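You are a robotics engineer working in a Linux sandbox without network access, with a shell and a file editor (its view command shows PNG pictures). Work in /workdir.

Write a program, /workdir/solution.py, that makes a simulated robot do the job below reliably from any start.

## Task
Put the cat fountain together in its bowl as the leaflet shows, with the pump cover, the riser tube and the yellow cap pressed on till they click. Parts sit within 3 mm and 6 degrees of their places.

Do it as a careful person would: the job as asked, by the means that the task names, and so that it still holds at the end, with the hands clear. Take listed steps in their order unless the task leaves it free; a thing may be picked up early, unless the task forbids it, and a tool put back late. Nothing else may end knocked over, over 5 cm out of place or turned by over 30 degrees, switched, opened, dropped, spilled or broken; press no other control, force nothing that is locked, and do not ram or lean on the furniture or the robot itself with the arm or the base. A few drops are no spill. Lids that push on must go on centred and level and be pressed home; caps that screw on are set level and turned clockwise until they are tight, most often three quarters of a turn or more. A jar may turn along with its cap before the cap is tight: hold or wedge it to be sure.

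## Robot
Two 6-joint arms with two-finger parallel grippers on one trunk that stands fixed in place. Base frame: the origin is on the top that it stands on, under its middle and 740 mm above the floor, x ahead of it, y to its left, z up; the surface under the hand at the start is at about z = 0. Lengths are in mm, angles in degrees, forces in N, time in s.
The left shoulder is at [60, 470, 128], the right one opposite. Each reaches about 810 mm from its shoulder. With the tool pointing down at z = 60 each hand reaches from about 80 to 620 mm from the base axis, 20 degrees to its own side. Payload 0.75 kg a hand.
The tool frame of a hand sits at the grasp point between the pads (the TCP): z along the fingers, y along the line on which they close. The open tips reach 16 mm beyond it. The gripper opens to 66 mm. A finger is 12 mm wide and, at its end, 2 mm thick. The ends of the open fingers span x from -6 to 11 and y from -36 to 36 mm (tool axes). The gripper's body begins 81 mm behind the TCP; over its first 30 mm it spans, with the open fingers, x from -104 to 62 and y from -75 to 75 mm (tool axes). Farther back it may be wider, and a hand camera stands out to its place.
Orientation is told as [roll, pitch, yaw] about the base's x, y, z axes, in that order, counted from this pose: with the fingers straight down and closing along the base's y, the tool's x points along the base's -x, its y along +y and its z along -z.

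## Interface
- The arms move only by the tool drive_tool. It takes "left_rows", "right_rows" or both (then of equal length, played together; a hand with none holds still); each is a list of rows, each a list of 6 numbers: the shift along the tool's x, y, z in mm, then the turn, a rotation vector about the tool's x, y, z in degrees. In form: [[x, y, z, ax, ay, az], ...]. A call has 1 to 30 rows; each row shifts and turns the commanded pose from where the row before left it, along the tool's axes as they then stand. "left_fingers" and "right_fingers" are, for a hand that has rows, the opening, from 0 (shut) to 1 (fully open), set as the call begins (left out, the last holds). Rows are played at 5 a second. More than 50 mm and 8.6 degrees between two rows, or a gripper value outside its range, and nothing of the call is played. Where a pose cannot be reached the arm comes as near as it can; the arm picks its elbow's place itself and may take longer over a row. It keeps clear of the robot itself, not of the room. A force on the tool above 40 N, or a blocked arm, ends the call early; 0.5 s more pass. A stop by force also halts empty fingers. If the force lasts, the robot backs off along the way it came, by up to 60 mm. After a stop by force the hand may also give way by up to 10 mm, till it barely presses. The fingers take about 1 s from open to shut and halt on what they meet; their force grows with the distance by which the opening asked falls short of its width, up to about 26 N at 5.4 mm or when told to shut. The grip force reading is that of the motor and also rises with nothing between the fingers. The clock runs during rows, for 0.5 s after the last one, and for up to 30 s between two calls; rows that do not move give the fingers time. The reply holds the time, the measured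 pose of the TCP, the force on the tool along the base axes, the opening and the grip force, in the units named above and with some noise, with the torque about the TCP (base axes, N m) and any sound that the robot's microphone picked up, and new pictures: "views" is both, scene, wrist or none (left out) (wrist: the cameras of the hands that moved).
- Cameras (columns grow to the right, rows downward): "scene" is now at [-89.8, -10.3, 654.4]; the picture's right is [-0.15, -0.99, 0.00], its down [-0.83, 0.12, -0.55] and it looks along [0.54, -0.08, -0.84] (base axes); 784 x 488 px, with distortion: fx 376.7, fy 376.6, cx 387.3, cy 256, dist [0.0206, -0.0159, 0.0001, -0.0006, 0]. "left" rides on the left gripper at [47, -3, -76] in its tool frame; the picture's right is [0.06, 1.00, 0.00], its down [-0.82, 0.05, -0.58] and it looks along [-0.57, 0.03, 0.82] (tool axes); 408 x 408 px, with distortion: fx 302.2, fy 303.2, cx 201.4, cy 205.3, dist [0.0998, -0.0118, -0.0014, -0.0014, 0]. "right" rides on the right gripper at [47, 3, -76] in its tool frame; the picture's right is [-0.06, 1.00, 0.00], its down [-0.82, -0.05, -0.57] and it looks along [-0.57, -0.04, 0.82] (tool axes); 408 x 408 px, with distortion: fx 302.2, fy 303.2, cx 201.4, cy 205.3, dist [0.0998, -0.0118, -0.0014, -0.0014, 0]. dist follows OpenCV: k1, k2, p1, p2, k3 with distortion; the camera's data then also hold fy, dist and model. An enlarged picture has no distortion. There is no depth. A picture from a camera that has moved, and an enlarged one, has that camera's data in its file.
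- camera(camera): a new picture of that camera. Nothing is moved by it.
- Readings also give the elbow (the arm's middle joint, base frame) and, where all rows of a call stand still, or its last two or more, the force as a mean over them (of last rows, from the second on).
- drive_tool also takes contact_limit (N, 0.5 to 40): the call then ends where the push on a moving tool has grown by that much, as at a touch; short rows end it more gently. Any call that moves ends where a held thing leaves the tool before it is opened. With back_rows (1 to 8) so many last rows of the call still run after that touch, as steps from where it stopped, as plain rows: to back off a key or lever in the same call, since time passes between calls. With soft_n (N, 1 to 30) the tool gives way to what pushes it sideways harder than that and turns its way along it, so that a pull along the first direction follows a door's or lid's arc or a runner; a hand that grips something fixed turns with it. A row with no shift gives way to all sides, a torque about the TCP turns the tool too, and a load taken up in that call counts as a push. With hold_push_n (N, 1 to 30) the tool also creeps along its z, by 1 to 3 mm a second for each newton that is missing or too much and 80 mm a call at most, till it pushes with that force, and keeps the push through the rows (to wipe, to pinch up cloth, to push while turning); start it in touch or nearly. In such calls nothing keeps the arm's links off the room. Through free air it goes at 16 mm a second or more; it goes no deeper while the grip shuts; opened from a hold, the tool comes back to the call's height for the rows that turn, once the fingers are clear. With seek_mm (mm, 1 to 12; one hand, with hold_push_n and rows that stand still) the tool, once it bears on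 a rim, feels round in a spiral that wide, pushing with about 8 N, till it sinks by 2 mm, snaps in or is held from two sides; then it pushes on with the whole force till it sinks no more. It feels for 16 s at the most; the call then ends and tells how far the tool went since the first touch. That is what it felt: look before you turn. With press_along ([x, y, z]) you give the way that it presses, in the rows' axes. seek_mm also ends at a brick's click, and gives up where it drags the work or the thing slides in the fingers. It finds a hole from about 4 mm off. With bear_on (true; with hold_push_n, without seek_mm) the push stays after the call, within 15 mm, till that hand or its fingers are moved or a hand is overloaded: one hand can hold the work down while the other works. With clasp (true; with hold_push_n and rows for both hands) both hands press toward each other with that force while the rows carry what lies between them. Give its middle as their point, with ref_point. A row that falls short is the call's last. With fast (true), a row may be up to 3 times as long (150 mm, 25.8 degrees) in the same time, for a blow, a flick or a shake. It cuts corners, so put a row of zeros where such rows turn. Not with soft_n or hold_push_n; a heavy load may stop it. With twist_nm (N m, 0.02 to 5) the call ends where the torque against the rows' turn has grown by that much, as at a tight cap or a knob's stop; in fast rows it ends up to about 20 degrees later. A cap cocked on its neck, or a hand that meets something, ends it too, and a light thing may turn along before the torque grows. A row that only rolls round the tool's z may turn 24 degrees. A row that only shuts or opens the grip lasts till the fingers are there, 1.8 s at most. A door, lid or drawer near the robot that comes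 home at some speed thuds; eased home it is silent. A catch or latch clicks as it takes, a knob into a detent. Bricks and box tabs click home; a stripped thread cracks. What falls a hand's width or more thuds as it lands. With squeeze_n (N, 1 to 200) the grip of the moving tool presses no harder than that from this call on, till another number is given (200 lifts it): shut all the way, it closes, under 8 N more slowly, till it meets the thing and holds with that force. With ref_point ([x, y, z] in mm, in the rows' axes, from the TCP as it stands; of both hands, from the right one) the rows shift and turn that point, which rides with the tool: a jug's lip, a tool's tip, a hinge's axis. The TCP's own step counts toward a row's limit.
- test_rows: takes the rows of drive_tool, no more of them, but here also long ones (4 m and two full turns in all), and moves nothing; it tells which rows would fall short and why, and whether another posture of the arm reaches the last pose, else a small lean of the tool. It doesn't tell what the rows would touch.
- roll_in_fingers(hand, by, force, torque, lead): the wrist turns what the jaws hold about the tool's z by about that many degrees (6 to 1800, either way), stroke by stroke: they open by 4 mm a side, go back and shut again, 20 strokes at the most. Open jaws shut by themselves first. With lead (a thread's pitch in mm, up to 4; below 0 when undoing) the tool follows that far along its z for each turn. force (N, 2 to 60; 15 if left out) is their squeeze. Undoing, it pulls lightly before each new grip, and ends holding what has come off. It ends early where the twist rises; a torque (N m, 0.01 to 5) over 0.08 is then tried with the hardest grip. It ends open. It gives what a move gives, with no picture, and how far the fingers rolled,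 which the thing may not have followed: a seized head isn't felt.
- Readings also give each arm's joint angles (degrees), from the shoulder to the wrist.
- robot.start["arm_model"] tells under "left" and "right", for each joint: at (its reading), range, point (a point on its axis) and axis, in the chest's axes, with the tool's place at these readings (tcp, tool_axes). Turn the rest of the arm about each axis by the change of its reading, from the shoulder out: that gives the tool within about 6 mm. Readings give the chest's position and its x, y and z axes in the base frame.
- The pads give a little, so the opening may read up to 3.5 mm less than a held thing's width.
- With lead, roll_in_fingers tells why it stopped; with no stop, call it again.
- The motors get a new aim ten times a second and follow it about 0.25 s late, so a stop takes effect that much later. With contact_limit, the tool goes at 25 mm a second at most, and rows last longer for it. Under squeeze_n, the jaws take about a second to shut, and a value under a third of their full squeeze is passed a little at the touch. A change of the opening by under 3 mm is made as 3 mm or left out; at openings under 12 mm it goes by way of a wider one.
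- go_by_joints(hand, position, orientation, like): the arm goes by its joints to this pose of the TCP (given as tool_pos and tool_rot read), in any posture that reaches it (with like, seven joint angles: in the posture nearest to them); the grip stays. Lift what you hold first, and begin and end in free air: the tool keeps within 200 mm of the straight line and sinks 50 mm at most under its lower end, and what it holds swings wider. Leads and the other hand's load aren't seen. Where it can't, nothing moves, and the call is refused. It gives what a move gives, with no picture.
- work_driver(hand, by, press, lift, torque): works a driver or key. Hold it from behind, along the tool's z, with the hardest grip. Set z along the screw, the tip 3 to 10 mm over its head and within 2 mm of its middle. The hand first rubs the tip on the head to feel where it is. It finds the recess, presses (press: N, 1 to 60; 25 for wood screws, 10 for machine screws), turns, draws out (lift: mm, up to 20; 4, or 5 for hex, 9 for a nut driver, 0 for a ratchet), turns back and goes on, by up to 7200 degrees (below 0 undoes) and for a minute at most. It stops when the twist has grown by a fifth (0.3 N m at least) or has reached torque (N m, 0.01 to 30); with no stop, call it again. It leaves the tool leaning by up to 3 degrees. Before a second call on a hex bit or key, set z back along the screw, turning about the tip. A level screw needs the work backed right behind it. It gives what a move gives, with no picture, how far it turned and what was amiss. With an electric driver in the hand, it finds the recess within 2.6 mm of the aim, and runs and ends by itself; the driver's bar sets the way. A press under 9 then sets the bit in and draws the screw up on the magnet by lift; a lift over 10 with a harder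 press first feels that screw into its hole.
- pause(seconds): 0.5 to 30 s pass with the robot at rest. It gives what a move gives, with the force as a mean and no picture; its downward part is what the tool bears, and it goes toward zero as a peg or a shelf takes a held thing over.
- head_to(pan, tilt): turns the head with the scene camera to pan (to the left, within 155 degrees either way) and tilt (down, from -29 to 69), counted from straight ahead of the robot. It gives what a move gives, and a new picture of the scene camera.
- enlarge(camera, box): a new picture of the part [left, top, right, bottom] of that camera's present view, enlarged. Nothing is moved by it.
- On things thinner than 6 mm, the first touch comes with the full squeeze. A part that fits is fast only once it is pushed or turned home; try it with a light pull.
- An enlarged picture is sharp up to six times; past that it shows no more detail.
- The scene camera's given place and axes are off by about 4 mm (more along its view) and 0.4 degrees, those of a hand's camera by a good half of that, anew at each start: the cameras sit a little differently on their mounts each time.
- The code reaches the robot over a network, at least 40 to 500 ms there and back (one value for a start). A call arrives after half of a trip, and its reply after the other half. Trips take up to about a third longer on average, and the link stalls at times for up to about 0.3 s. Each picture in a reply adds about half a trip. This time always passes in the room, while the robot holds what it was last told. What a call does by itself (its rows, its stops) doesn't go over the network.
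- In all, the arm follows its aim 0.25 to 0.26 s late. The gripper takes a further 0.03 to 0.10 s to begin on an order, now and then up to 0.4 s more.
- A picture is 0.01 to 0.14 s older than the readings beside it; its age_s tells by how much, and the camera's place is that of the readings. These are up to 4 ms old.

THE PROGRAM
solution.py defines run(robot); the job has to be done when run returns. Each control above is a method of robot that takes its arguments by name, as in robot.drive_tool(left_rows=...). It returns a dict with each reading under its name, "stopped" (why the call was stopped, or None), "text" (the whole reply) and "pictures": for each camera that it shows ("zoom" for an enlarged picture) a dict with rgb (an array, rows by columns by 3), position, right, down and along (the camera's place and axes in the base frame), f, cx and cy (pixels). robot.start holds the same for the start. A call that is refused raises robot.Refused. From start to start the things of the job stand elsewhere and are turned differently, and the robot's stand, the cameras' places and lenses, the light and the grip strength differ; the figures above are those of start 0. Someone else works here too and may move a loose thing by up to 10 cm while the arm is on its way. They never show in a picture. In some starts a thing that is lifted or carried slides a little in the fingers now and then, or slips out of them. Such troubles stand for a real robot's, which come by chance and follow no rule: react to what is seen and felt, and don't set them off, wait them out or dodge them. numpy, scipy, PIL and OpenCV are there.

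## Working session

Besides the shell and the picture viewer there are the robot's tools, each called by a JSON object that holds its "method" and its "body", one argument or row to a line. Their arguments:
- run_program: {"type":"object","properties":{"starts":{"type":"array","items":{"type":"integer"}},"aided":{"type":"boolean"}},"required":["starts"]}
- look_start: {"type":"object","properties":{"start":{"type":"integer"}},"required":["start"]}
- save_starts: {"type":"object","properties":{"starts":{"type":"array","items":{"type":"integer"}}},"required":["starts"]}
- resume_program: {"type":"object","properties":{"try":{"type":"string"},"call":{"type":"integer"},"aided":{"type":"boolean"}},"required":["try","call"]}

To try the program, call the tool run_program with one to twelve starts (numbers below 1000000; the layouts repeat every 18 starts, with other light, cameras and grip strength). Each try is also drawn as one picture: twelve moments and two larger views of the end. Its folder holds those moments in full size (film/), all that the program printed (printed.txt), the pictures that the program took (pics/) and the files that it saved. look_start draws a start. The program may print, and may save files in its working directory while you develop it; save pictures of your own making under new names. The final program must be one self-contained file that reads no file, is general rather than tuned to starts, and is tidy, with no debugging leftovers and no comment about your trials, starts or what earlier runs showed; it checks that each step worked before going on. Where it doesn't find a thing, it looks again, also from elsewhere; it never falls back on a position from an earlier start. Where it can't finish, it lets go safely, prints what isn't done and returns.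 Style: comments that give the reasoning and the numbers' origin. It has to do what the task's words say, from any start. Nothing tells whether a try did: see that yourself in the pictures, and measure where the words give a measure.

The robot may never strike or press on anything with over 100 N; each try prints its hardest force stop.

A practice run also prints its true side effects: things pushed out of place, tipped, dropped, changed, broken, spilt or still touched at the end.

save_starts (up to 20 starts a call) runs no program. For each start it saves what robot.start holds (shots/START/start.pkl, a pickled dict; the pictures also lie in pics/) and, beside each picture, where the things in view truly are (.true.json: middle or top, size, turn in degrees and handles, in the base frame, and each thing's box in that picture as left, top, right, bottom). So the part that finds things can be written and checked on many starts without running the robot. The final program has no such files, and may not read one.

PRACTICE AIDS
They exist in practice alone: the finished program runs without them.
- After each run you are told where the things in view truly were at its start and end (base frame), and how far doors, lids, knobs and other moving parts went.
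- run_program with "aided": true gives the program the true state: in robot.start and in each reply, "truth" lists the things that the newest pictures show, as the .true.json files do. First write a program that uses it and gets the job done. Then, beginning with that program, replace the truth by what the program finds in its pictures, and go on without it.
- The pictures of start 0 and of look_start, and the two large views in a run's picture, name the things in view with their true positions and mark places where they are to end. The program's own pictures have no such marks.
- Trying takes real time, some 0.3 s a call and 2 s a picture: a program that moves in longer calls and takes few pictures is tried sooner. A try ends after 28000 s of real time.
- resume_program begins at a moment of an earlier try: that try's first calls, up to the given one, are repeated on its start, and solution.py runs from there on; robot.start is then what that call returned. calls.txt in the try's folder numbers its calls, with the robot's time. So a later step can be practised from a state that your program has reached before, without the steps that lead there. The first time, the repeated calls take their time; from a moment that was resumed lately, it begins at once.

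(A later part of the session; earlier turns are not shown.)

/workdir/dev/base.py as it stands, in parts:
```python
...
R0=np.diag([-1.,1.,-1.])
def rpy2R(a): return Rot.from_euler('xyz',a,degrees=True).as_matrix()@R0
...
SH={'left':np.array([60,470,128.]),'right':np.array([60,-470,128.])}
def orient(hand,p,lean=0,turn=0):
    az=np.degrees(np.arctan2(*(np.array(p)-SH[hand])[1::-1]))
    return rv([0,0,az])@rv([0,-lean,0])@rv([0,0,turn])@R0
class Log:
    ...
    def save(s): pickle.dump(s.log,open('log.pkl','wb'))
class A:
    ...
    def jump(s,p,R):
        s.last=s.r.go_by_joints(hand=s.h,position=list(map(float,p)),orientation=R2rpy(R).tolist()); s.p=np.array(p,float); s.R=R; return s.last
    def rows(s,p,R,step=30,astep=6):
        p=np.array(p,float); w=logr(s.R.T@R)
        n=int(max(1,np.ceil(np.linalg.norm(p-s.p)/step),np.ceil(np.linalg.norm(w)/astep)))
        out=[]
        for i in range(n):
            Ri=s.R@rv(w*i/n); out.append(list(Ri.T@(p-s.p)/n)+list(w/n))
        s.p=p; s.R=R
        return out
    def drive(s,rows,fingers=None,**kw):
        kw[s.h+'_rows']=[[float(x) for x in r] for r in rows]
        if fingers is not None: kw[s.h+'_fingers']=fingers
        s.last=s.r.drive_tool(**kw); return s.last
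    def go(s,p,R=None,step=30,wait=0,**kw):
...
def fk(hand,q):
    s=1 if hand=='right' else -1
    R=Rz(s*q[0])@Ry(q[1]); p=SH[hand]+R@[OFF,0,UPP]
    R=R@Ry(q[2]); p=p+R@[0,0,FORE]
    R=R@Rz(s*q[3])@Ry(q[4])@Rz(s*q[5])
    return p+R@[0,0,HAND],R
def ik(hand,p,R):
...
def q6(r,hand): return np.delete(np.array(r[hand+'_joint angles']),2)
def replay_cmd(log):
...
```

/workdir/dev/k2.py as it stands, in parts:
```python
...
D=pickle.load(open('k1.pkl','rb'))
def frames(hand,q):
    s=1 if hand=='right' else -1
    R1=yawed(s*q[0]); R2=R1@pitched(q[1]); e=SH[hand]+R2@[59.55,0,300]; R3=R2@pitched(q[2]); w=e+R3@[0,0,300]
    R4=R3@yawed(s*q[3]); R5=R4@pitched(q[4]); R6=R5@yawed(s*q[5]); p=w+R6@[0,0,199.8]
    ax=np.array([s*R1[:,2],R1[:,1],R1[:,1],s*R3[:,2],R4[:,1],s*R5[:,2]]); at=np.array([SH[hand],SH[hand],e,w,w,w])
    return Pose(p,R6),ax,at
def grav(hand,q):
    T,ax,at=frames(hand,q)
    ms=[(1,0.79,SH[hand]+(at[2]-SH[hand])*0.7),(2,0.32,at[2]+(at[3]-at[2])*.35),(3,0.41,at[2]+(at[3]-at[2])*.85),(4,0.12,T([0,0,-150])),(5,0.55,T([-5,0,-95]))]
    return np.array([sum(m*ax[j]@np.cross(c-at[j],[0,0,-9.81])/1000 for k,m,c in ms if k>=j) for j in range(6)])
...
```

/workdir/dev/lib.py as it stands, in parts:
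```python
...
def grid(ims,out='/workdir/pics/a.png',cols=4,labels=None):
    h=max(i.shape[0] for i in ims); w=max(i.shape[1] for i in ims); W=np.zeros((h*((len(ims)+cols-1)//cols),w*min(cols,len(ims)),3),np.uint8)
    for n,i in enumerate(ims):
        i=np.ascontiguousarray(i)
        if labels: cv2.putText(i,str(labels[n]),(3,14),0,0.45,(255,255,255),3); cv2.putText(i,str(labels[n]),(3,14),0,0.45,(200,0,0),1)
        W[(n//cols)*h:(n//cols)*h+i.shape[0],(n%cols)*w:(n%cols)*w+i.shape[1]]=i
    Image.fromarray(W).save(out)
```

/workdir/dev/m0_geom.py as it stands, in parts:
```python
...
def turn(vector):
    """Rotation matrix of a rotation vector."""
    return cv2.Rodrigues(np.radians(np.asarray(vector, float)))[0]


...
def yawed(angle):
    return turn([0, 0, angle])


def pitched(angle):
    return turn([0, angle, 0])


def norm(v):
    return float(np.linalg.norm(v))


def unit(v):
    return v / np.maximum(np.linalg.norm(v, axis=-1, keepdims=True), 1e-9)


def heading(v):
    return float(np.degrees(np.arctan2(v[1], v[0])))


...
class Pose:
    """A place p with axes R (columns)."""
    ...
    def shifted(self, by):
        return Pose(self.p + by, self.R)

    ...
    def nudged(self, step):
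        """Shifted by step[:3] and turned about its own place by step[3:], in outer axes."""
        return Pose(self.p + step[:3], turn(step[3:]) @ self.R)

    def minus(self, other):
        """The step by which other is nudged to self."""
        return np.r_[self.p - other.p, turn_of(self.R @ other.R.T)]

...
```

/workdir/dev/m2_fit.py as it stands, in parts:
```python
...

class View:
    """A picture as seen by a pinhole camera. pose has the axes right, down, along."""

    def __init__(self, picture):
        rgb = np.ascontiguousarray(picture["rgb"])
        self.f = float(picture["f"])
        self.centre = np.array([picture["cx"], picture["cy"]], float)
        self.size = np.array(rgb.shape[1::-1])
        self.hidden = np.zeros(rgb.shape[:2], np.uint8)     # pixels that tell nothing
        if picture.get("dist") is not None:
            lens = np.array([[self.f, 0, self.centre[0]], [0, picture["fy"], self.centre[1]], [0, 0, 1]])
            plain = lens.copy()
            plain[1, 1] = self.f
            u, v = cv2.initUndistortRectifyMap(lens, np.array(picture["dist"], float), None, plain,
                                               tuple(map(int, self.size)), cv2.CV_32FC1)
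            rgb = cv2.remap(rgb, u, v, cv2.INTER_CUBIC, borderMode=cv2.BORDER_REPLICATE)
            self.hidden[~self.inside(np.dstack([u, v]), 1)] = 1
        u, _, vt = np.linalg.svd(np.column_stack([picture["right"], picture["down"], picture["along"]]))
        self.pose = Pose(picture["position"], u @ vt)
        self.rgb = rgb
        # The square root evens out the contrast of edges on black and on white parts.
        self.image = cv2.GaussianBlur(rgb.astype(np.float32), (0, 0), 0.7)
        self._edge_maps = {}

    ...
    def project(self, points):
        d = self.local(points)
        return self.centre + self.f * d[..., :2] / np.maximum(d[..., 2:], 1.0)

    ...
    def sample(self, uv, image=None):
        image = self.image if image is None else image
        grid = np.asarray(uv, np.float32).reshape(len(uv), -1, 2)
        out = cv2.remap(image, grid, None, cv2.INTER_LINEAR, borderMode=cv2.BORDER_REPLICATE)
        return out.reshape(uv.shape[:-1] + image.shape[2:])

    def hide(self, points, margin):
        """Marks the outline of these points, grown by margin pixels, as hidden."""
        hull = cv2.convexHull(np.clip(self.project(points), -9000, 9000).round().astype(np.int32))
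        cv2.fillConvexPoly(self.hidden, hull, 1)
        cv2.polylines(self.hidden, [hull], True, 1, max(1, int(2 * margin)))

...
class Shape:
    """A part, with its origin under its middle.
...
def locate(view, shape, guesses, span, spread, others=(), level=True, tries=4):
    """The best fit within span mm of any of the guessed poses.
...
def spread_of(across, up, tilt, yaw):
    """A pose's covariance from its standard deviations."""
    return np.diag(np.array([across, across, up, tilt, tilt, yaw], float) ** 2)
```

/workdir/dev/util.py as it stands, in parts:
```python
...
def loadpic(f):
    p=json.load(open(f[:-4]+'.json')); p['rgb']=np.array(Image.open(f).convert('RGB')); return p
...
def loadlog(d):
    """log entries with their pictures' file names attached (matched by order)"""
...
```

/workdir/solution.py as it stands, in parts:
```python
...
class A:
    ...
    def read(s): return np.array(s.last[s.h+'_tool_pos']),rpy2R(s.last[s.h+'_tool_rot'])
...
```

View /workdir/pics/a.png

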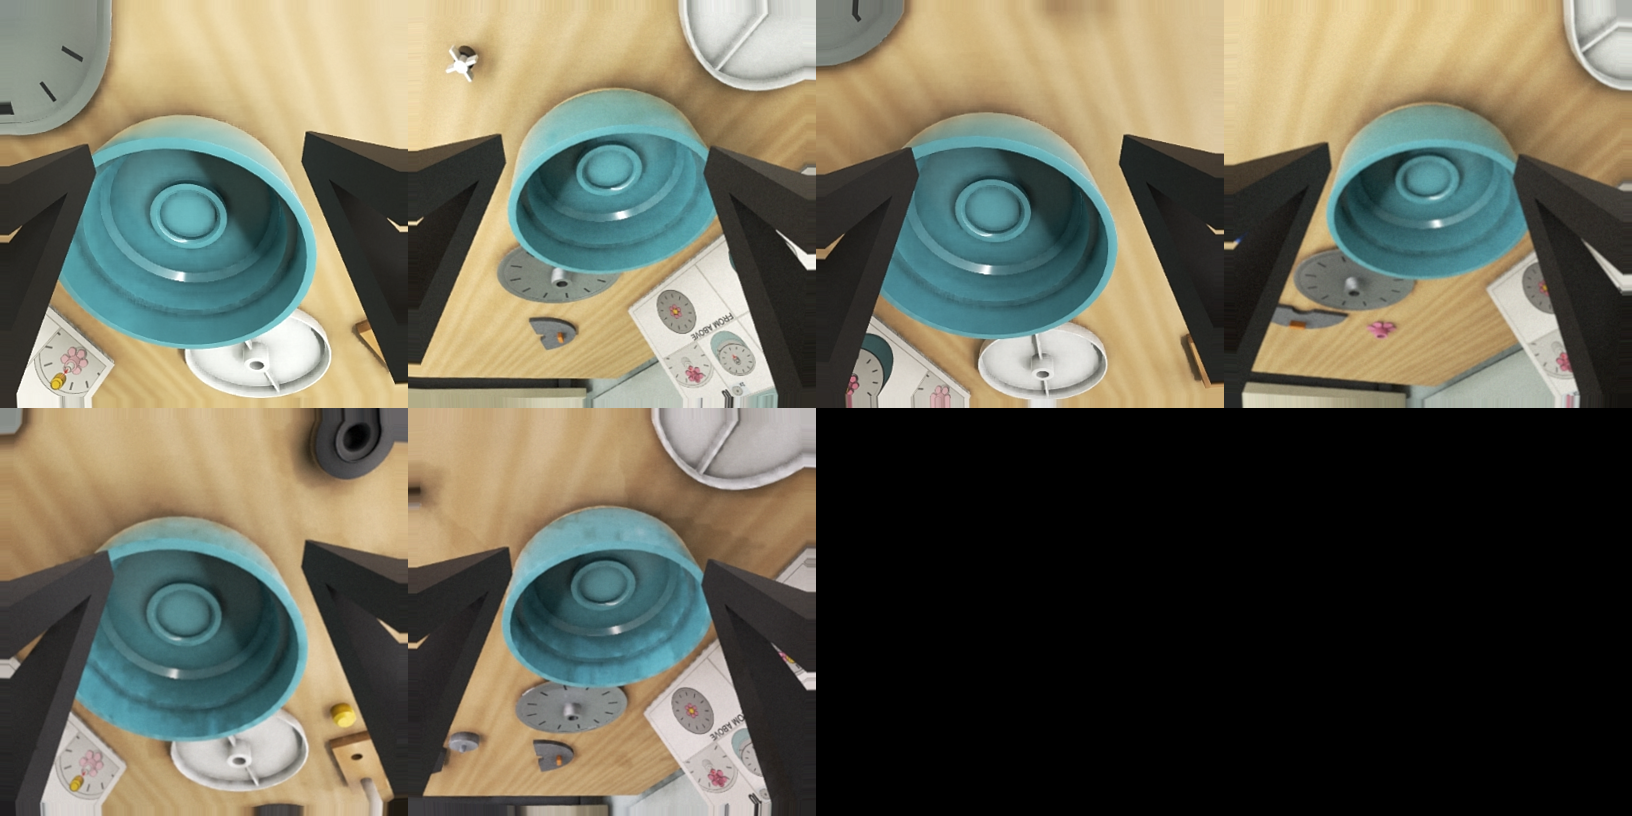

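```bash
cd /workdir/dev; cat > k4.py <<'EOF'
from k2 import *
ims=[]
for key,dd in D.items():
    h=key[1]
    tool=[Pose(d[0][h+'_tool_pos'],rpy2R(d[0][h+'_tool_rot'])) for d in dd]; cam=[Pose(d[1],d[2]) for d in dd]
    M=[t.inv()@c for t,c in zip(tool,cam)]; M=Pose(np.mean([m.p for m in M],0),Rotation.from_matrix([m.R for m in M]).mean().as_matrix())
    Q=[]
    for c,d in zip(cam,dd): t=c@M.inv(); q=ik(h,t.p,t.R); Q.append(q)
    seen=[c.inv()@Pose(d[3],d[4])@Pose([0,0,40]) for c,d in zip(cam,dd)]
    def res(x):
        out=[]
        for q,s,d in zip(Q,seen,dd):
            T=frames(h,q+x[:6])[0]@M.nudged(x[6:12])@s
            out.append(np.r_[(T.p-d[6]-[0,0,40]-x[12:15])/0.2,T.R[:2,2]*57.3/0.1])
        return np.r_[np.concatenate(out),x[:6]/3,x[6:9]/4,x[9:12]/.3,x[12:15]/[30,30,.4]]
    r=least_squares(res,np.zeros(15),loss='soft_l1')
    V=[View(loadpic(d[0]['pictures'][h]['file'])) for d in dd]
    v=V[0]; v.rgb=np.percentile([x.rgb for x in V],70,axis=0).astype(np.uint8); v.pose=M.nudged(r.x[6:12])
    v.rgb=(255*(v.rgb/255.)**.6).astype(np.uint8)
    for s in (1,-1):
        xs=np.arange(-30,40,.25); zs=np.arange(-60,30,.25)
        X=np.stack([xs[None]+0*zs[:,None],s*33+0*xs[None]*zs[:,None],zs[:,None]+0*xs[None]],-1)
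        im=v.sample(v.project(X),v.rgb).copy()
        for k in range(-60,40,10):
            cv2.line(im,(int((k+30)*4),0),(int((k+30)*4),400),(255,0,0) if k==0 else (0,90,255)); cv2.line(im,(0,int((k+60)*4)),(400,int((k+60)*4)),(255,0,0) if k==0 else (0,90,255))
        ims.append(im)
grid(ims,cols=6)
EOF
python3 k4.py
```

```text
(no output)
```

View /workdir/pics/a.png

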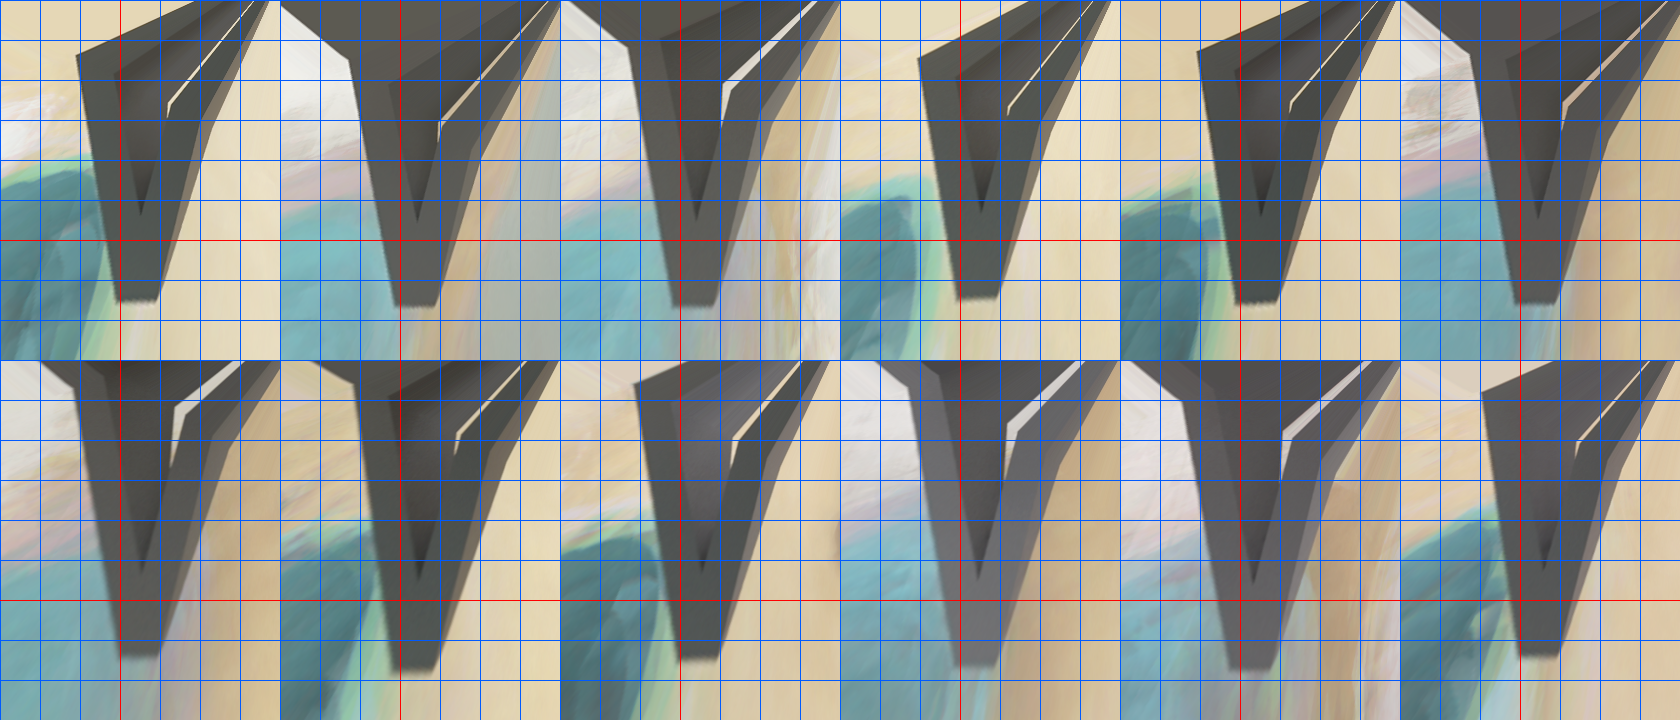

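```bash
cd /workdir; cat > dev/e4.py <<'EOF'
def run(robot):
    robot=Log(robot)
    try:
        arms={h:A(robot,h) for h in SH}
        arms['left'].jump([300,450,250],R0)
        arms['right'].jump([300,-450,250],R0)
        for h in ('right','left'):
            a=arms[h]; s=1 if h=='right' else -1
            for r,z,az in [(220,130,20),(350,130,30),(450,200,40),(470,120,45),(530,130,50),(560,120,50)]:
                p=SH[h]*[1,1,0]+[r*np.cos(np.radians(az)),s*r*np.sin(np.radians(az)),z]; R=orient(h,p,5 if r>500 else 0)
                a.jump(p,R); q0=ik(h,p,R); q=q0
                for d,n in [(2.5,3),(3,1),(3.2,1),(3.3,1),(-2.5,3),(-3,1),(-3.2,1),(-3.3,1),(2,10),(-2,10),(0,2)]:
                    q1=q0+d*np.array([1,.7,-1,1,1,1]); rows=[]
                    for k in range(n): rows+=a.rows(*fk(h,q+(q1-q)*(k+1)/n),step=49,astep=8.5)
                    q=q1; a.drive(rows+[[0]*6])
                    if d in(3.3,-3.3): a.drive([[0]*6]*12)
            a.jump([300,SH[h][1],250],R0)
    finally: robot.save()
EOF
cat dev/base.py dev/e4.py > solution.py
```

```text
(no output)
```

{"method": "run_program", "body": {
  "starts": [2,9]
}}

```text
start 2: the program ran to its end; ended at 289 s after 172 calls; force stops 0; side effects: none; picture: runs/007_start2/film.png
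truly, at the start (base frame, mm): fountain bowl middle [236.0, -47.0, 36.0], turned -101.0 degrees; fountain pump middle [84.0, -200.0, 11.0], turned 50.0 degrees; impeller middle [381.0, -60.0, 11.0], turned 6.0 degrees; foam sleeve middle [35.0, 212.0, 13.0], turned -106.0 degrees; filter carrier middle [320.0, 158.0, 11.0], turned 175.0 degrees; filter cartridge middle [320.0, -517.0, 10.0], turned -121.0 degrees; filter cartridge middle [459.0, 356.0, 10.0], turned -48.0 degrees; drinking dish middle [269.0, -252.0, 11.0], turned -90.0 degrees; fountain flower middle [137.0, -306.0, 9.0], turned 175.0 degrees; pump cover middle [25.0, -287.0, 12.0], turned 172.0 degrees; riser tube middle [174.0, 176.0, 50.0], turned -80.0 degrees; bubbler cap middle [162.0, 294.0, 8.0], turned 108.0 degrees; leaflet middle [556.0, -117.0, 133.0], turned -93.0 degrees; drying holder middle [179.0, 150.0, 14.0], turned -80.0 degrees
truly, at the end (base frame, mm): fountain bowl middle [236.0, -47.0, 36.0], turned -101.0 degrees; fountain pump middle [84.0, -200.0, 11.0], turned 50.0 degrees; impeller middle [381.0, -60.0, 11.0], turned 6.0 degrees; foam sleeve middle [35.0, 212.0, 13.0], turned -106.0 degrees; filter carrier middle [320.0, 158.0, 11.0], turned 175.0 degrees; filter cartridge middle [320.0, -517.0, 10.0], turned -121.0 degrees; filter cartridge middle [459.0, 356.0, 10.0], turned -48.0 degrees; drinking dish middle [269.0, -252.0, 11.0], turned -90.0 degrees; fountain flower middle [137.0, -306.0, 9.0], turned 175.0 degrees; pump cover middle [25.0, -287.0, 12.0], turned 172.0 degrees; riser tube middle [174.0, 176.0, 50.0], turned -80.0 degrees; bubbler cap middle [162.0, 294.0, 8.0], turned 108.0 degrees; drying holder middle [179.0, 150.0, 14.0], turned -80.0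 degrees

start 9: the program ran to its end; ended at 275 s after 172 calls; force stops 0; side effects: none; picture: runs/007_start9/film.png
truly, at the start (base frame, mm): fountain bowl middle [310.0, -51.0, 36.0], turned -89.0 degrees; fountain pump middle [211.0, -278.0, 11.0], turned 88.0 degrees; impeller middle [151.0, 366.0, 11.0], turned -60.0 degrees; foam sleeve middle [35.0, 107.0, 13.0], turned 74.0 degrees; filter carrier middle [383.0, 136.0, 11.0], turned -89.0 degrees; filter cartridge middle [424.0, -465.0, 10.0], turned -158.0 degrees; filter cartridge middle [406.0, 310.0, 10.0], turned 9.0 degrees; drinking dish middle [347.0, -246.0, 11.0], turned -88.0 degrees; fountain flower middle [448.0, -59.0, 9.0], turned -2.0 degrees; pump cover middle [287.0, -383.0, 12.0], turned 127.0 degrees; riser tube middle [228.0, 221.0, 50.0], turned -116.0 degrees; bubbler cap middle [389.0, 446.0, 8.0], turned 117.0 degrees; drying holder middle [216.0, 198.0, 14.0], turned -116.0 degrees; leaflet middle [609.0, -124.0, 133.0], turned -84.0 degrees
truly, at the end (base frame, mm): fountain bowl middle [310.0, -51.0, 36.0], turned -89.0 degrees; fountain pump middle [211.0, -278.0, 11.0], turned 88.0 degrees; impeller middle [151.0, 366.0, 11.0], turned -60.0 degrees; foam sleeve middle [35.0, 107.0, 13.0], turned 74.0 degrees; filter carrier middle [383.0, 136.0, 11.0], turned -89.0 degrees; filter cartridge middle [424.0, -465.0, 10.0], turned -158.0 degrees; filter cartridge middle [406.0, 310.0, 10.0], turned 9.0 degrees; drinking dish middle [347.0, -246.0, 11.0], turned -88.0 degrees; fountain flower middle [448.0, -59.0, 9.0], turned -2.0 degrees; pump cover middle [287.0, -383.0, 12.0], turned 127.0 degrees; riser tube middle [228.0, 221.0, 50.0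], turned -116.0 degrees; bubbler cap middle [389.0, 446.0, 8.0], turned 117.0 degrees; drying holder middle [216.0, 198.0, 14.0], turned -116.0 degrees
```

```bash
cd /workdir/dev; cat > k5.py <<'EOF'
from k2 import *
from base import replay_cmd
for s in (2,9):
    log=loadlog(f'007_start{s}'); C=replay_cmd(log); E=[]
    for h in ('right','left'):
        blk=[]
        for (n,kw,r),c in list(zip(log,C))[1:]:
            if n=='drive_tool' and h+'_rows' in kw:
                qm=ik(h,np.array(r[h+'_tool_pos']),rpy2R(r[h+'_tool_rot'])); qc=ik(h,*c[h]); blk.append(np.r_[(qm+q6(r,h))/2-qc,grav(h,qm)]); E.append(qm-q6(r,h))
        B=np.array(blk).reshape(6,13,12)
        for b in B:
            if s==2 and h=='right' and b is not None: print('   j1',b[:,0],'\n   j2',b[:,1],'\n   j3',b[:,2])
            P=b[[1,2,3,10],:6].mean(0); M=b[[6,7,8,11],:6].mean(0)
            print(s,h,'tau',b[0,7:9],'mid',(P+M)/2,'half',abs(M-P)/2)
    print('ik-q',np.mean(E,0),np.std(E,0))
EOF
python3 k5.py
```

```text
   j1 [-0.09 -0.22 -0.22 -0.04 -0.01  0.81  0.24  0.44  0.52  0.51 -0.29  0.48  0.2 ] 
   j2 [-0.09 -0.13 -0.09 -0.06 -0.05  0.6   0.82  0.8   0.78  0.75  0.05  0.62 -0.06] 
   j3 [ 1.12  1.01  1.11  1.1   1.    0.24  0.01 -0.1   0.09  0.18  1.01  0.11  0.93]
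2 right tau [2.09 3.14] mid [ 0.11  0.35  0.54 -0.08  0.07  0.02] half [0.31 0.41 0.52 0.17 0.15 0.32]
   j1 [-0.28 -0.31 -0.3  -0.3  -0.31  0.24  0.27  0.47  0.42  0.34 -0.42  0.2  -0.1 ] 
   j2 [0.31 0.36 0.22 0.21 0.24 1.37 1.25 1.36 1.44 1.36 0.55 1.23 0.44] 
   j3 [ 0.9   0.9   1.02  0.94  0.83  0.11  0.23  0.12  0.09  0.13  0.54 -0.07  0.8 ]
2 right tau [4.61 3.14] mid [ 0.    0.83  0.47  0.04 -0.02  0.01] half [0.33 0.49 0.38 0.16 0.   0.17]
   j1 [-0.11 -0.18 -0.21 -0.2  -0.18  0.04  0.31  0.2   0.1   0.09 -0.32  0.41 -0.18] 
   j2 [0.45 0.57 0.38 0.35 0.43 1.69 1.95 1.86 1.86 1.84 0.39 1.66 0.59] 
   j3 [ 0.99  0.65  0.9   0.93  0.85  0.3  -0.05 -0.05 -0.05 -0.04  0.98  0.12  0.64]
2 right tau [6.39 3.32] mid [ 0.01  1.13  0.43  0.01  0.08 -0.09] half [0.24 0.7  0.44 0.18 0.2  0.23]
   j1 [-0.1  -0.31 -0.4  -0.22 -0.2   0.3   0.51  0.41  0.39  0.33 -0.2   0.12 -0.11] 
   j2 [0.7  0.66 0.51 0.46 0.52 2.03 1.86 1.89 1.83 1.76 0.56 1.84 0.52] 
   j3 [ 0.52  0.6   0.74  0.81  0.8  -0.44 -0.08 -0.01  0.01  0.05  0.9   0.2   0.92]
2 right tau [6.82 3.25] mid [ 0.04  1.2   0.4  -0.06  0.12 -0.05] half [0.32 0.65 0.37 0.21 0.19 0.18]
   j1 [-0.17 -0.21 -0.29 -0.27 -0.26 -0.    0.2   0.19  0.1   0.09 -0.22  0.22 -0.2 ] 
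   j2 [0.62 0.33 0.39 0.52 0.55 2.21 1.96 2.04 2.06 1.98 0.35 1.96 0.76] 
   j3 [ 0.68  1.08  1.17  0.95  0.84 -0.25  0.32  0.18  0.07  0.14  1.19  0.14  0.55]
2 right tau [7.61 3.36] mid [-0.04  1.2   0.64  0.03 -0.01 -0.12] half [0.21 0.8  0.46 0.24 0.16 0.14]
   j1 [-0.08 -0.27 -0.26 -0.22 -0.2   0.2   0.4   0.31  0.33  0.32 -0.38  0.19 -0.2 ] 
   j2 [0.48 0.69 0.65 0.56 0.57 2.26 2.33 2.46 1.85 1.8  0.71 2.11 0.69] 
   j3 [ 1.11  0.94  0.86  0.99  1.    0.04 -0.29 -0.37  0.75  0.62  0.68  0.29  1.53]
2 right tau [8.16 3.37] mid [ 0.01  1.42  0.48 -0.08  0.13  0.07] half [0.29 0.77 0.39 0.17 0.12 0.25]
2 left tau [2.1  3.14] mid [0.03 0.46 0.47 0.02 0.06 0.05] half [0.28 0.35 0.49 0.14 0.2  0.23]
2 left tau [4.58 3.14] mid [ 0.02  0.8   0.48  0.04 -0.02 -0.11] half [0.25 0.49 0.34 0.15 0.02 0.18]
2 left tau [6.38 3.32] mid [0.08 1.13 0.46 0.01 0.03 0.03] half [0.3  0.67 0.42 0.09 0.19 0.3 ]
2 left tau [6.78 3.25] mid [-0.03  1.14  0.61 -0.04 -0.01 -0.08] half [0.25 0.72 0.34 0.17 0.02 0.32]
2 left tau [7.6  3.37] mid [-0.03  1.45  0.18 -0.01  0.35 -0.1 ] half [0.2  0.78 0.42 0.26 0.1  0.05]
2 left tau [8.15 3.37] mid [-0.    1.35  0.62  0.    0.03 -0.05] half [0.3  0.85 0.46 0.09 0.28 0.31]
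ik-q [ 0.01 -0.02  0.02 -0.01 -0.04  0.05] [0.04 0.05 0.07 0.04 0.06 0.05]
9 right tau [2.12 3.13] mid [ 0.07  0.51  0.6  -0.04 -0.12  0.07] half [0.24 0.26 0.53 0.18 0.19 0.27]
9 right tau [4.6  3.13] mid [ 0.06  0.8   0.41 -0.04  0.15  0.07] half [0.3  0.49 0.56 0.17 0.09 0.26]
9 right tau [6.43 3.32] mid [ 0.02  1.25  0.36 -0.05  0.06 -0.02] half [0.26 0.78 0.67 0.1  0.19 0.15]
9 right tau [6.8  3.24] mid [-0.04  1.11  0.7  -0.07 -0.13 -0.04] half [0.2  0.61 0.41 0.11 0.07 0.22]
9 right tau [7.63 3.36] mid [ 0.01  1.38  0.4  -0.05  0.21  0.05] half [0.37 0.79 0.67 0.11 0.24 0.4 ]
9 right tau [8.14 3.37] mid [-0.    1.24  0.74 -0.05 -0.01 -0.05] half [0.3  0.64 0.26 0.1  0.01 0.16]
9 left tau [2.1  3.14] mid [-0.02  0.46  0.46  0.04  0.03  0.01] half [0.21 0.25 0.35 0.13 0.11 0.19]
9 left tau [4.61 3.13] mid [ 0.06  0.74  0.48 -0.02  0.13 -0.07] half [0.23 0.56 0.57 0.15 0.34 0.14]
9 left tau [6.37 3.32] mid [ 0.01  1.06  0.55 -0.06  0.12 -0.01] half [0.31 0.72 0.56 0.23 0.27 0.07]
9 left tau [6.78 3.25] mid [ 0.03  1.14  0.6  -0.05 -0.01 -0.01] half [0.21 0.83 0.66 0.13 0.24 0.38]
9 left tau [7.62 3.36] mid [-0.12  1.31  0.42  0.07  0.04 -0.12] half [0.22 0.83 0.62 0.14 0.29 0.16]
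9 left tau [8.14 3.38] mid [ 0.04  1.45  0.29 -0.05  0.33  0.02] half [0.2  1.01 0.82 0.21 0.43 0.09]
ik-q [-0.   -0.02  0.01  0.01 -0.03  0.05] [0.04 0.04 0.06 0.04 0.05 0.05]
```

```bash
cd /workdir/dev; cat > m4_arm.py <<'EOF'
# ----------------------------------------------------------------------------
# The arms
# ----------------------------------------------------------------------------

# Link lengths, from arm_model with all joints turned back to zero.
ELBOW = np.array([59.55, 0.0, 300.0])
FOREARM, HAND = 300.0, 199.8
OPEN = 66.0             # full opening of the fingers
TIP = 16.0              # the tips reach this far beyond the TCP
PAD = 2.5               # middle of the pads along the tool's x: the tips span x from -6 to 11
# Rough masses (kg) along the upper arm, forearm and hand; only the sag that they give is used.
UPPER_MASS, FORE_MASSES, HAND_MASS = (0.79, 0.7), ((0.32, 0.35), (0.41, 0.85)), (0.67, 0.475)
# Measured by moving each joint to and fro: it rests SAG degrees per N m of weight beyond its
# command, and friction holds it STICK degrees short (at the shoulder more under load).
SAG = np.array([0.0, 0.172, 0.155, 0.0, 0.0, 0.0])
STICK = np.array([0.26, 0.07, 0.45, 0.15, 0.12, 0.22])
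STICK_LOADED = np.array([0.0, 0.095, 0.0, 0.0, 0.0, 0.0])


class Trouble(Exception):
    """A step did not go as it should."""


class Arm:
    """One arm. Poses are true ones: the joint readings' offsets are taken out once they are known."""

    def __init__(self, rig, hand):
        self.rig, self.hand = rig, hand
        model = rig.reply["arm_model"][hand]
        self.shoulder = np.add(rig.reply["chest position"], model["point"][1]).round()
        self.side = 1 if hand == "right" else -1
        self.offsets = np.zeros(6)          # true joint angles less their readings
        self.command = self.read_pose(rig.reply)
        self.q = self.solve(self.command)   # joint readings
        self.mounts = []                    # the camera in the tool's frame, as told
        self.mount_error = np.zeros(6)
        self.calibrated = False
        self.width = OPEN
        self.take(rig.reply)

    # Kinematics

    def chain(self, q):
        """The tool's pose for these joint angles, and each joint's axis and place."""
        waist = yawed(self.side * q[0])
        upper = waist @ pitched(q[1])
        fore = upper @ pitched(q[2])
        rolled = fore @ yawed(self.side * q[3])
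        hand = rolled @ pitched(q[4])
        elbow = self.shoulder + upper @ ELBOW
        wrist = elbow + fore[:, 2] * FOREARM
        axes = np.array([self.side * UP, waist[:, 1], waist[:, 1], self.side * fore[:, 2], rolled[:, 1], self.side * hand[:, 2]])
        places = np.array([self.shoulder, self.shoulder, elbow, wrist, wrist, wrist])
        return Pose(wrist + hand[:, 2] * HAND, hand @ yawed(self.side * q[5])), axes, places

    def solve(self, pose):
        """Joint angles for a pose of the tool, elbow up. Beyond reach the arm is just stretched."""
        wrist = pose.p - HAND * pose.R[:, 2] - self.shoulder
        upper, crank = norm(ELBOW), np.arctan2(ELBOW[0], ELBOW[2])
        bend = np.arccos(np.clip((wrist @ wrist - upper ** 2 - FOREARM ** 2) / (2 * upper * FOREARM), -1, 1))
        lift = (np.arctan2(norm(wrist[:2]), wrist[2]) - crank
                - np.arctan2(FOREARM * np.sin(bend), upper + FOREARM * np.cos(bend)))
        waist, lift, bend = heading(wrist), np.degrees(lift), np.degrees(bend + crank)
        m = (yawed(waist) @ pitched(lift + bend)).T @ pose.R
        roll, pitch, spin = np.degrees([np.arctan2(m[1, 2], m[0, 2]), np.arccos(np.clip(m[2, 2], -1, 1)),
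                                        np.arctan2(m[2, 1], -m[2, 0])])
        return np.array([self.side * waist, lift, bend, self.side * roll, pitch, self.side * spin])

    def ease(self, pose):
        """Degrees that the tightest joint has to spare at this pose.

        The limits lie a little inside the joints' ranges, and keep the elbow and wrist from
        getting straight, where small moves of the tool take large ones of the joints.
        """
        q = self.solve(pose)
        return float(np.minimum(q - [-150, -95, 30, -80, 15, -165], [150, 65, 172, 80, 120, 165] - q).min())

    def lever(self, q, point):
        """Millimetres that the point moves for a degree of each joint (3 by 6)."""
        _, axes, places = self.chain(q)
        return np.radians(np.cross(axes, point - places)).T

    def aim(self, q, way):
        """The command under which the joints come to rest at q, each moving its way (-1 to 1)."""
        tool, axes, (_, shoulder, elbow, wrist, _, _) = self.chain(q)
        beyond = [(m, elbow + (wrist - elbow) * at) for m, at in FORE_MASSES]
        beyond.append((HAND_MASS[0], wrist + (tool.p - wrist) * HAND_MASS[1]))
        upper = (UPPER_MASS[0], shoulder + (elbow - shoulder) * UPPER_MASS[1])
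        load = np.zeros(6)
        for j, place, masses in ((1, shoulder, beyond + [upper]), (2, elbow, beyond)):
            load[j] = sum(m * axes[j] @ np.cross(at - place, -9.81e-3 * UP) for m, at in masses)
        return q - SAG * load + way * (STICK + STICK_LOADED * np.abs(load))

    # Readings

    def read_pose(self, reply):
        axes = Rotation.from_euler("xyz", reply[self.hand + "_tool_rot"], degrees=True).as_matrix()
        return Pose(reply[self.hand + "_tool_pos"], axes @ TOOL_DOWN)

    def take(self, reply):
        pose = self.read_pose(reply)
        self.q = self.solve(pose)
        self.width = reply[self.hand + "_gripper_width"]
        self.force = np.array(reply[self.hand + "_wrist_force"])
        if self.hand in reply.get("pictures", {}):
            self.mounts.append(pose.inv() @ camera_pose(reply["pictures"][self.hand]))

    @property
    def pose(self):
        return self.chain(self.q + self.offsets)[0]

    @property
    def told_mount(self):
        return Pose(np.mean([m.p for m in self.mounts], 0), Rotation.from_matrix([m.R for m in self.mounts]).mean().as_matrix())

    @property
    def mount(self):
        return self.told_mount.nudged(self.mount_error)

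    def view(self, picture):
        """The hand camera's picture, at its true pose and with the fingers marked as hidden."""
        view = View(picture)
        self.q = view.joints = self.solve(view.pose @ self.told_mount.inv())
        view.tool = self.pose
        view.pose = view.tool @ self.mount
        # A finger's outline (x, z, thickness) as this camera shows it, a little enlarged.
        outline = [(-1.5, 16.5, 2.5), (10, 16.5, 2.5), (-12, -46, 20), (21, -32, 16), (36, -60, 22)]
        for side in (-1, 1):
            corners = [(x, side * (self.width / 2 + y), z) for x, z, thick in outline for y in (0, thick)]
            view.hide(view.tool(corners), view.f * (0.016 if self.calibrated else 0.06))
        return view

    def look(self, points=None, margin=10.0):
        """A picture, enlarged to these points and margin mm around them."""
        if points is None:
            return self.view(self.rig.robot.camera(camera=self.hand)["pictures"][self.hand])
        return self.view(self.rig.enlarged(self.hand, self.pose @ self.mount, points, margin))

    # Moves

    def play(self, commands, width=None, **options):
        """Sends the arm through these joint commands, one to a row."""
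        rows = []
        for q in commands:
            goal = self.chain(q)[0]
            step = goal.minus(self.command)
            pieces = int(max(norm(step[:3]) / 48, norm(step[3:]) / 8.3)) + 1      # a row's limits
            for _ in range(pieces):
                back = self.command.R.T
                rows.append(np.r_[back @ step[:3], back @ step[3:]] / pieces)
                self.command = self.command.nudged(step / pieces)
        if width is not None:
            options[self.hand + "_fingers"] = float(np.clip(width / OPEN, 0, 1))
        views = options.pop("views", "none")
        for k in range(0, len(rows), 30):
            options[self.hand + "_rows"] = [row.tolist() for row in rows[k:k + 30]]
            reply = self.rig.call("drive_tool", views=views if k + 30 >= len(rows) else "none", **options)
            if reply["stopped"]:
                raise Trouble(f"the {self.hand} arm was stopped: {reply['stopped']}")
        return reply

    def follow(self, path, **options):
        """Leads the joints through the readings in path, each commanded ahead by its friction."""
        path = np.array([self.q] + list(path))
        way, commands = np.zeros(6), []
        for k in range(1, len(path)):
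            change = path[min(k + 1, len(path) - 1)] - path[k - 1]
            way = np.where(np.abs(change) > 0.03, np.sign(change), way)
            commands.append(self.aim(path[k], way))
        # Two rows to catch up. Then the commands go to the middle of the friction's band, where
        # the joints do not creep.
        return self.play(commands + commands[-1:] * 2 + [self.aim(path[-1], 0.0)], **options)

    def move(self, *goals, speed=150.0, **options):
        """Straight lines through the goals, gently started and ended."""
        path, start = [], self.pose
        for goal in goals:
            step = goal.minus(start)
            spin = self.solve(goal)[5] - self.solve(start)[5]
            n = int(max(norm(step[:3]) / speed, max(norm(step[3:]), abs(spin)) / 28.0) * 5 * 1.3) + 1
            for share in np.arange(1, n + 1) / n:
                share -= 0.3 * np.sin(2 * np.pi * share) / (2 * np.pi)
                path.append(self.solve(start.nudged(step * share)) - self.offsets)
            start = goal
        return self.follow(path, **options)

    def jump(self, goal):
        """Goes there by the joints, which also makes the command known again."""
        q = self.aim(self.solve(goal) - self.offsets, 0.0)
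        command = self.chain(q)[0]
        angles = Rotation.from_matrix(command.R @ TOOL_DOWN).as_euler("xyz", degrees=True)
        self.rig.call("go_by_joints", hand=self.hand, position=command.p.tolist(), orientation=angles.tolist(),
                      like=np.insert(q, 2, 0.0).tolist())
        self.command = command

    def trim(self, point, goal, within=0.3, rounds=5):
        """Brings a point (tool frame) to goal; returns the miss that is left.

        Waist and elbow move in jerks of a millimetre or two, so they are left standing: the wrist
        makes the sideways correction, at 0.3 degrees of lean a millimetre, and the shoulder the height.
        """
        bias = np.zeros(6)
        for _ in range(rounds):
            miss = goal - self.pose(point)
            if norm(miss[:2]) < within and abs(miss[2]) < 1.2:
                break
            joints = [1, 3, 4] if abs(miss[2]) > 0.8 else [3, 4]
            lever = self.lever(self.q + self.offsets, self.pose(point))
            step = np.zeros(6)
            step[joints] = np.linalg.solve(lever[:len(joints), joints], miss[:len(joints)])
            way = np.where(np.abs(step) > 0.03, np.sign(step), 0.0)
            wanted = self.q + step
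            self.play([self.aim(wanted, way) + bias * np.abs(way)] * 2 + [self.aim(wanted, 0.0) + bias * np.abs(way)])
            bias += 0.6 * np.clip(wanted - self.q, -0.3, 0.3) * np.abs(way)
        return goal - self.pose(point)

    def fingers(self, width, **options):
        """Sets the opening, and waits for the fingers: they take about 1 s for the whole way."""
        self.play([self.solve(self.command)] * 5, width=width, **options)

    def facing(self, point, lean=0.0, roll=0.0):
        """Tool axes at point: the tips lean away from the shoulder; roll 0 has the camera on its side."""
        return yawed(heading(point - self.shoulder)) @ pitched(-lean) @ yawed(roll) @ TOOL_DOWN


class Rig:
    """The robot, with its latest readings."""

    def __init__(self, robot):
        self.robot, self.reply = robot, robot.start
        self.lenses = {name: (p["f"], np.array([p["cx"], p["cy"]]), np.array(p["rgb"].shape[1::-1]))
                       for name, p in robot.start["pictures"].items()}
        self.arms = [Arm(self, "right"), Arm(self, "left")]

    def call(self, name, **arguments):
        self.reply = getattr(self.robot, name)(**arguments)
        for arm in self.arms:
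            arm.take(self.reply)
        return self.reply

    def enlarged(self, camera, pose, points, margin):
        f, centre, size = self.lenses[camera]
        d = pose.inv()(np.reshape(points, (-1, 3)))
        uv = centre + f * d[:, :2] / np.maximum(d[:, 2:], 20.0)
        low, high = np.clip(uv.min(0), 0, size), np.clip(uv.max(0), 0, size)
        # The box has the picture's shape, and is enlarged six times at most.
        part = np.clip(((high - low + 2 * margin * f / max(d[:, 2].mean(), 20.0)) / size).max(), 1 / 6, 1.0)
        corner = np.clip((low + high - size * part) / 2, 0, size * (1 - part))
        box = np.r_[corner, corner + size * part].round().astype(int).tolist()
        return self.robot.enlarge(camera=camera, box=box)["pictures"]["zoom"]


EOF
python3 - <<'EOF'
s=open('m2_fit.py').read()
s=s.replace('''        u, _, vt = np.linalg.svd(np.column_stack([picture["right"], picture["down"], picture["along"]]))
        self.pose = Pose(picture["position"], u @ vt)
''','''        self.pose = camera_pose(picture)
''').replace('''        # The square root evens out the contrast of edges on black and on white parts.
''','').replace('''class View:''','''def camera_pose(picture):
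    u, _, vt = np.linalg.svd(np.column_stack([picture["right"], picture["down"], picture["along"]]))
    return Pose(picture["position"], u @ vt)


class View:''')
open('m2_fit.py','w').write(s)
EOF
cat > m3_parts.py <<'EOF'
BOWL=Shape([(0,0),(74,0),(78,3),(86,72),(80,72),(79,50),(73,50),(72,14),(66,8),(31,8),(31,15),(26,15),(24,12),(24,8),(0,8)],circles=[(86,72),(80,72),(72,14),(66,8),(31,15),(26,15)])
EOF
cat > m5_cal.py <<'EOF'
# ----------------------------------------------------------------------------
# Calibration
# ----------------------------------------------------------------------------

def adjust(arms, sightings, rough):
    """Fits joint offsets and camera mounts so that all sightings show one level bowl on the table.

    A sighting is (arm, joint readings, the bowl in the camera's frame). Returns the bowl's place
    and each sighting's miss in mm.
    """
    middle = np.array([0, 0, BOWL.height / 2])
    mounts = {arm: arm.told_mount for arm in arms}

    def misses(x):
        out = []
        for arm, q, seen in sightings:
            own = x[3 + 12 * arms.index(arm):][:12]
            bowl = arm.chain(q + own[:6])[0] @ mounts[arm].nudged(own[6:]) @ seen
            # A sighting is good to about 0.2 mm and 0.1 degrees.
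            out.append(np.r_[(bowl(middle) - middle - x[:3]) / 0.2, np.degrees(bowl.R[:2, 2]) / 0.1])
        return np.array(out)

    # What the robot's description allows: some degrees at the joints, some mm at the cameras.
    start = np.r_[rough, np.zeros(12 * len(arms))]
    allowed = np.r_[6, 6, 0.3, np.tile([2, 1, 1, 3, 3, 3, 3, 2, 4, 0.3, 0.3, 0.3], len(arms))]
    x = least_squares(lambda x: np.r_[misses(x).ravel(), (x - start) / allowed], start, loss="soft_l1", x_scale=allowed).x
    for k, arm in enumerate(arms):
        arm.offsets, arm.mount_error = x[3 + 12 * k:9 + 12 * k], x[9 + 12 * k:15 + 12 * k]
    return x[:3], 0.2 * np.linalg.norm(misses(x)[:, :3], axis=1)


def sight_bowl(arm, view, place, sure):
    """The bowl near place, in a picture of a hand whose pose is as yet unsure by some degrees."""
    along = unit(place - view.pose.p)
    tilts, depths = ((0,), (-4, 0, 4)) if sure else ((-5, -2.5, 0, 2.5, 5), (-12, -6, 0, 6, 12))
    middle = UP * BOWL.height / 2
    guesses = [Pose(place + middle + along * d, turn([a, b, 0])) @ Pose(-middle) for a in tilts for b in tilts for d in depths]
    return locate(view, BOWL, guesses, 15 if sure else 35, spread_of(10, 10, 3, 0.1), level=False, tries=6)


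# Lean, sideways lean, roll and distance from the bowl for the calibration's pictures: the leans
# tell the camera's height on the hand, the rolls its place across, the distances the elbow's offset.
CALIBRATION_VIEWS = [(5, 0, 0, 230), (20, 10, 25, 190), (0, 10, 70, 210), (-8, 0, 30, 170),
                     (22, -8, 0, 260), (0, -10, -70, 210), (18, -10, -35, 180), (-8, 0, 0, 180)]


def calibration_pose(arm, place, lean, sideways, roll, distance):
    for more in range(0, 40, 3):
        axes = turn(unit((place - arm.shoulder) * [1, 1, 0]) * sideways) @ arm.facing(place, lean + more, roll)
        camera = Pose(R=axes) @ arm.mount
        pose = Pose(place + UP * 40 - camera.p - camera.R[:, 2] * distance, axes)
        pose.p[2] = max(pose.p[2], 135.0)
        if arm.ease(pose) > 3:
            return pose
    return None


def calibrate(rig, place):
    sightings = []
    for arm in rig.arms:
        for spec in CALIBRATION_VIEWS:
            pose = calibration_pose(arm, place, *spec)
            if pose is None:
                continue
            view = arm.view(arm.move(pose, views="wrist")["pictures"][arm.hand])
            fit = sight_bowl(arm, view, place, arm.calibrated)
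            print(arm.hand, spec, round(fit.share, 2), fit.count, np.round(fit.pose.p - place, 1), round(fit.pose.tilt, 1))
            if fit.share > 0.55:
                sightings.append((arm, view.joints, view.pose.inv() @ fit.pose))
                place, misses = adjust(rig.arms, sightings, place)
                arm.calibrated = sum(s[0] is arm for s in sightings) >= 4
        arm.move(Pose(arm.shoulder + [240, 0, 110], TOOL_DOWN), speed=200)
    print(place, misses.round(2), [(a.offsets.round(2), a.mount_error.round(2)) for a in rig.arms])
    return place


EOF
cat > log.py <<'EOF'
import pickle
np.set_printoptions(suppress=True,precision=2,linewidth=200)
class Log:
    def __init__(s,robot):
        s.robot=robot; s.start=robot.start; s.Refused=robot.Refused; s.log=[('start',{},s.strip(robot.start))]; s.n=0
    def strip(s,r):
        r=dict(r); r['pictures']={k:{a:b for a,b in p.items() if a!='rgb'} for k,p in r.get('pictures',{}).items()}; return r
    def __getattr__(s,name):
        def f(**kw):
            s.n+=1
            try: r=getattr(s.robot,name)(**kw)
            except s.Refused as e:
                s.log.append((name,kw,{'refused':str(e)})); raise
            s.log.append((name,kw,s.strip(r))); return r
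        return f
    def save(s): pickle.dump(s.log,open('log.pkl','wb'))
EOF
cat > e5.py <<'EOF'
def run(robot):
    robot=Log(robot)
    try:
        rig=Rig(robot); T={t['name']:np.array(t['centre'])*[1,1,0] for t in robot.start['truth']}
        for a in rig.arms: a.move(Pose(a.shoulder+[240,0,110],TOOL_DOWN),speed=200)
        b=calibrate(rig,T['fountain bowl']+[3,-3,0]); print('true',T['fountain bowl'])
        a=rig.arms[0]; rng=np.random.default_rng(0)
        for k in range(8):
            p=b+[*rng.normal(0,15,2),110]; g=Pose(p,a.facing(p,5))
            a.move(g.shifted([*rng.normal(0,20,2),40])); a.move(g,speed=60); e0=a.pose.minus(g); n=robot.n
            m=a.trim(np.zeros(3),p); print('move',e0,'trim',m,robot.n-n,end=' | ')
            n=robot.n; m=a.trim(np.zeros(3),p-UP*6,rounds=1); print('down6',m,end=' | ')
            m=a.trim(np.zeros(3),p-UP*6); print(m,robot.n-n)
        q=a.q.copy(); a.jump(a.pose); print('jump',a.q-q)
    finally: robot.save()
EOF
cat > mk.sh <<'EOF'
#!/bin/bash
cd /workdir/dev; cat m[0-9]_*.py log.py "$@" > ../solution.py; python3 -m py_compile ../solution.py
EOF
chmod +x mk.sh; ./mk.sh e5.py
```

```text
(no output)
```

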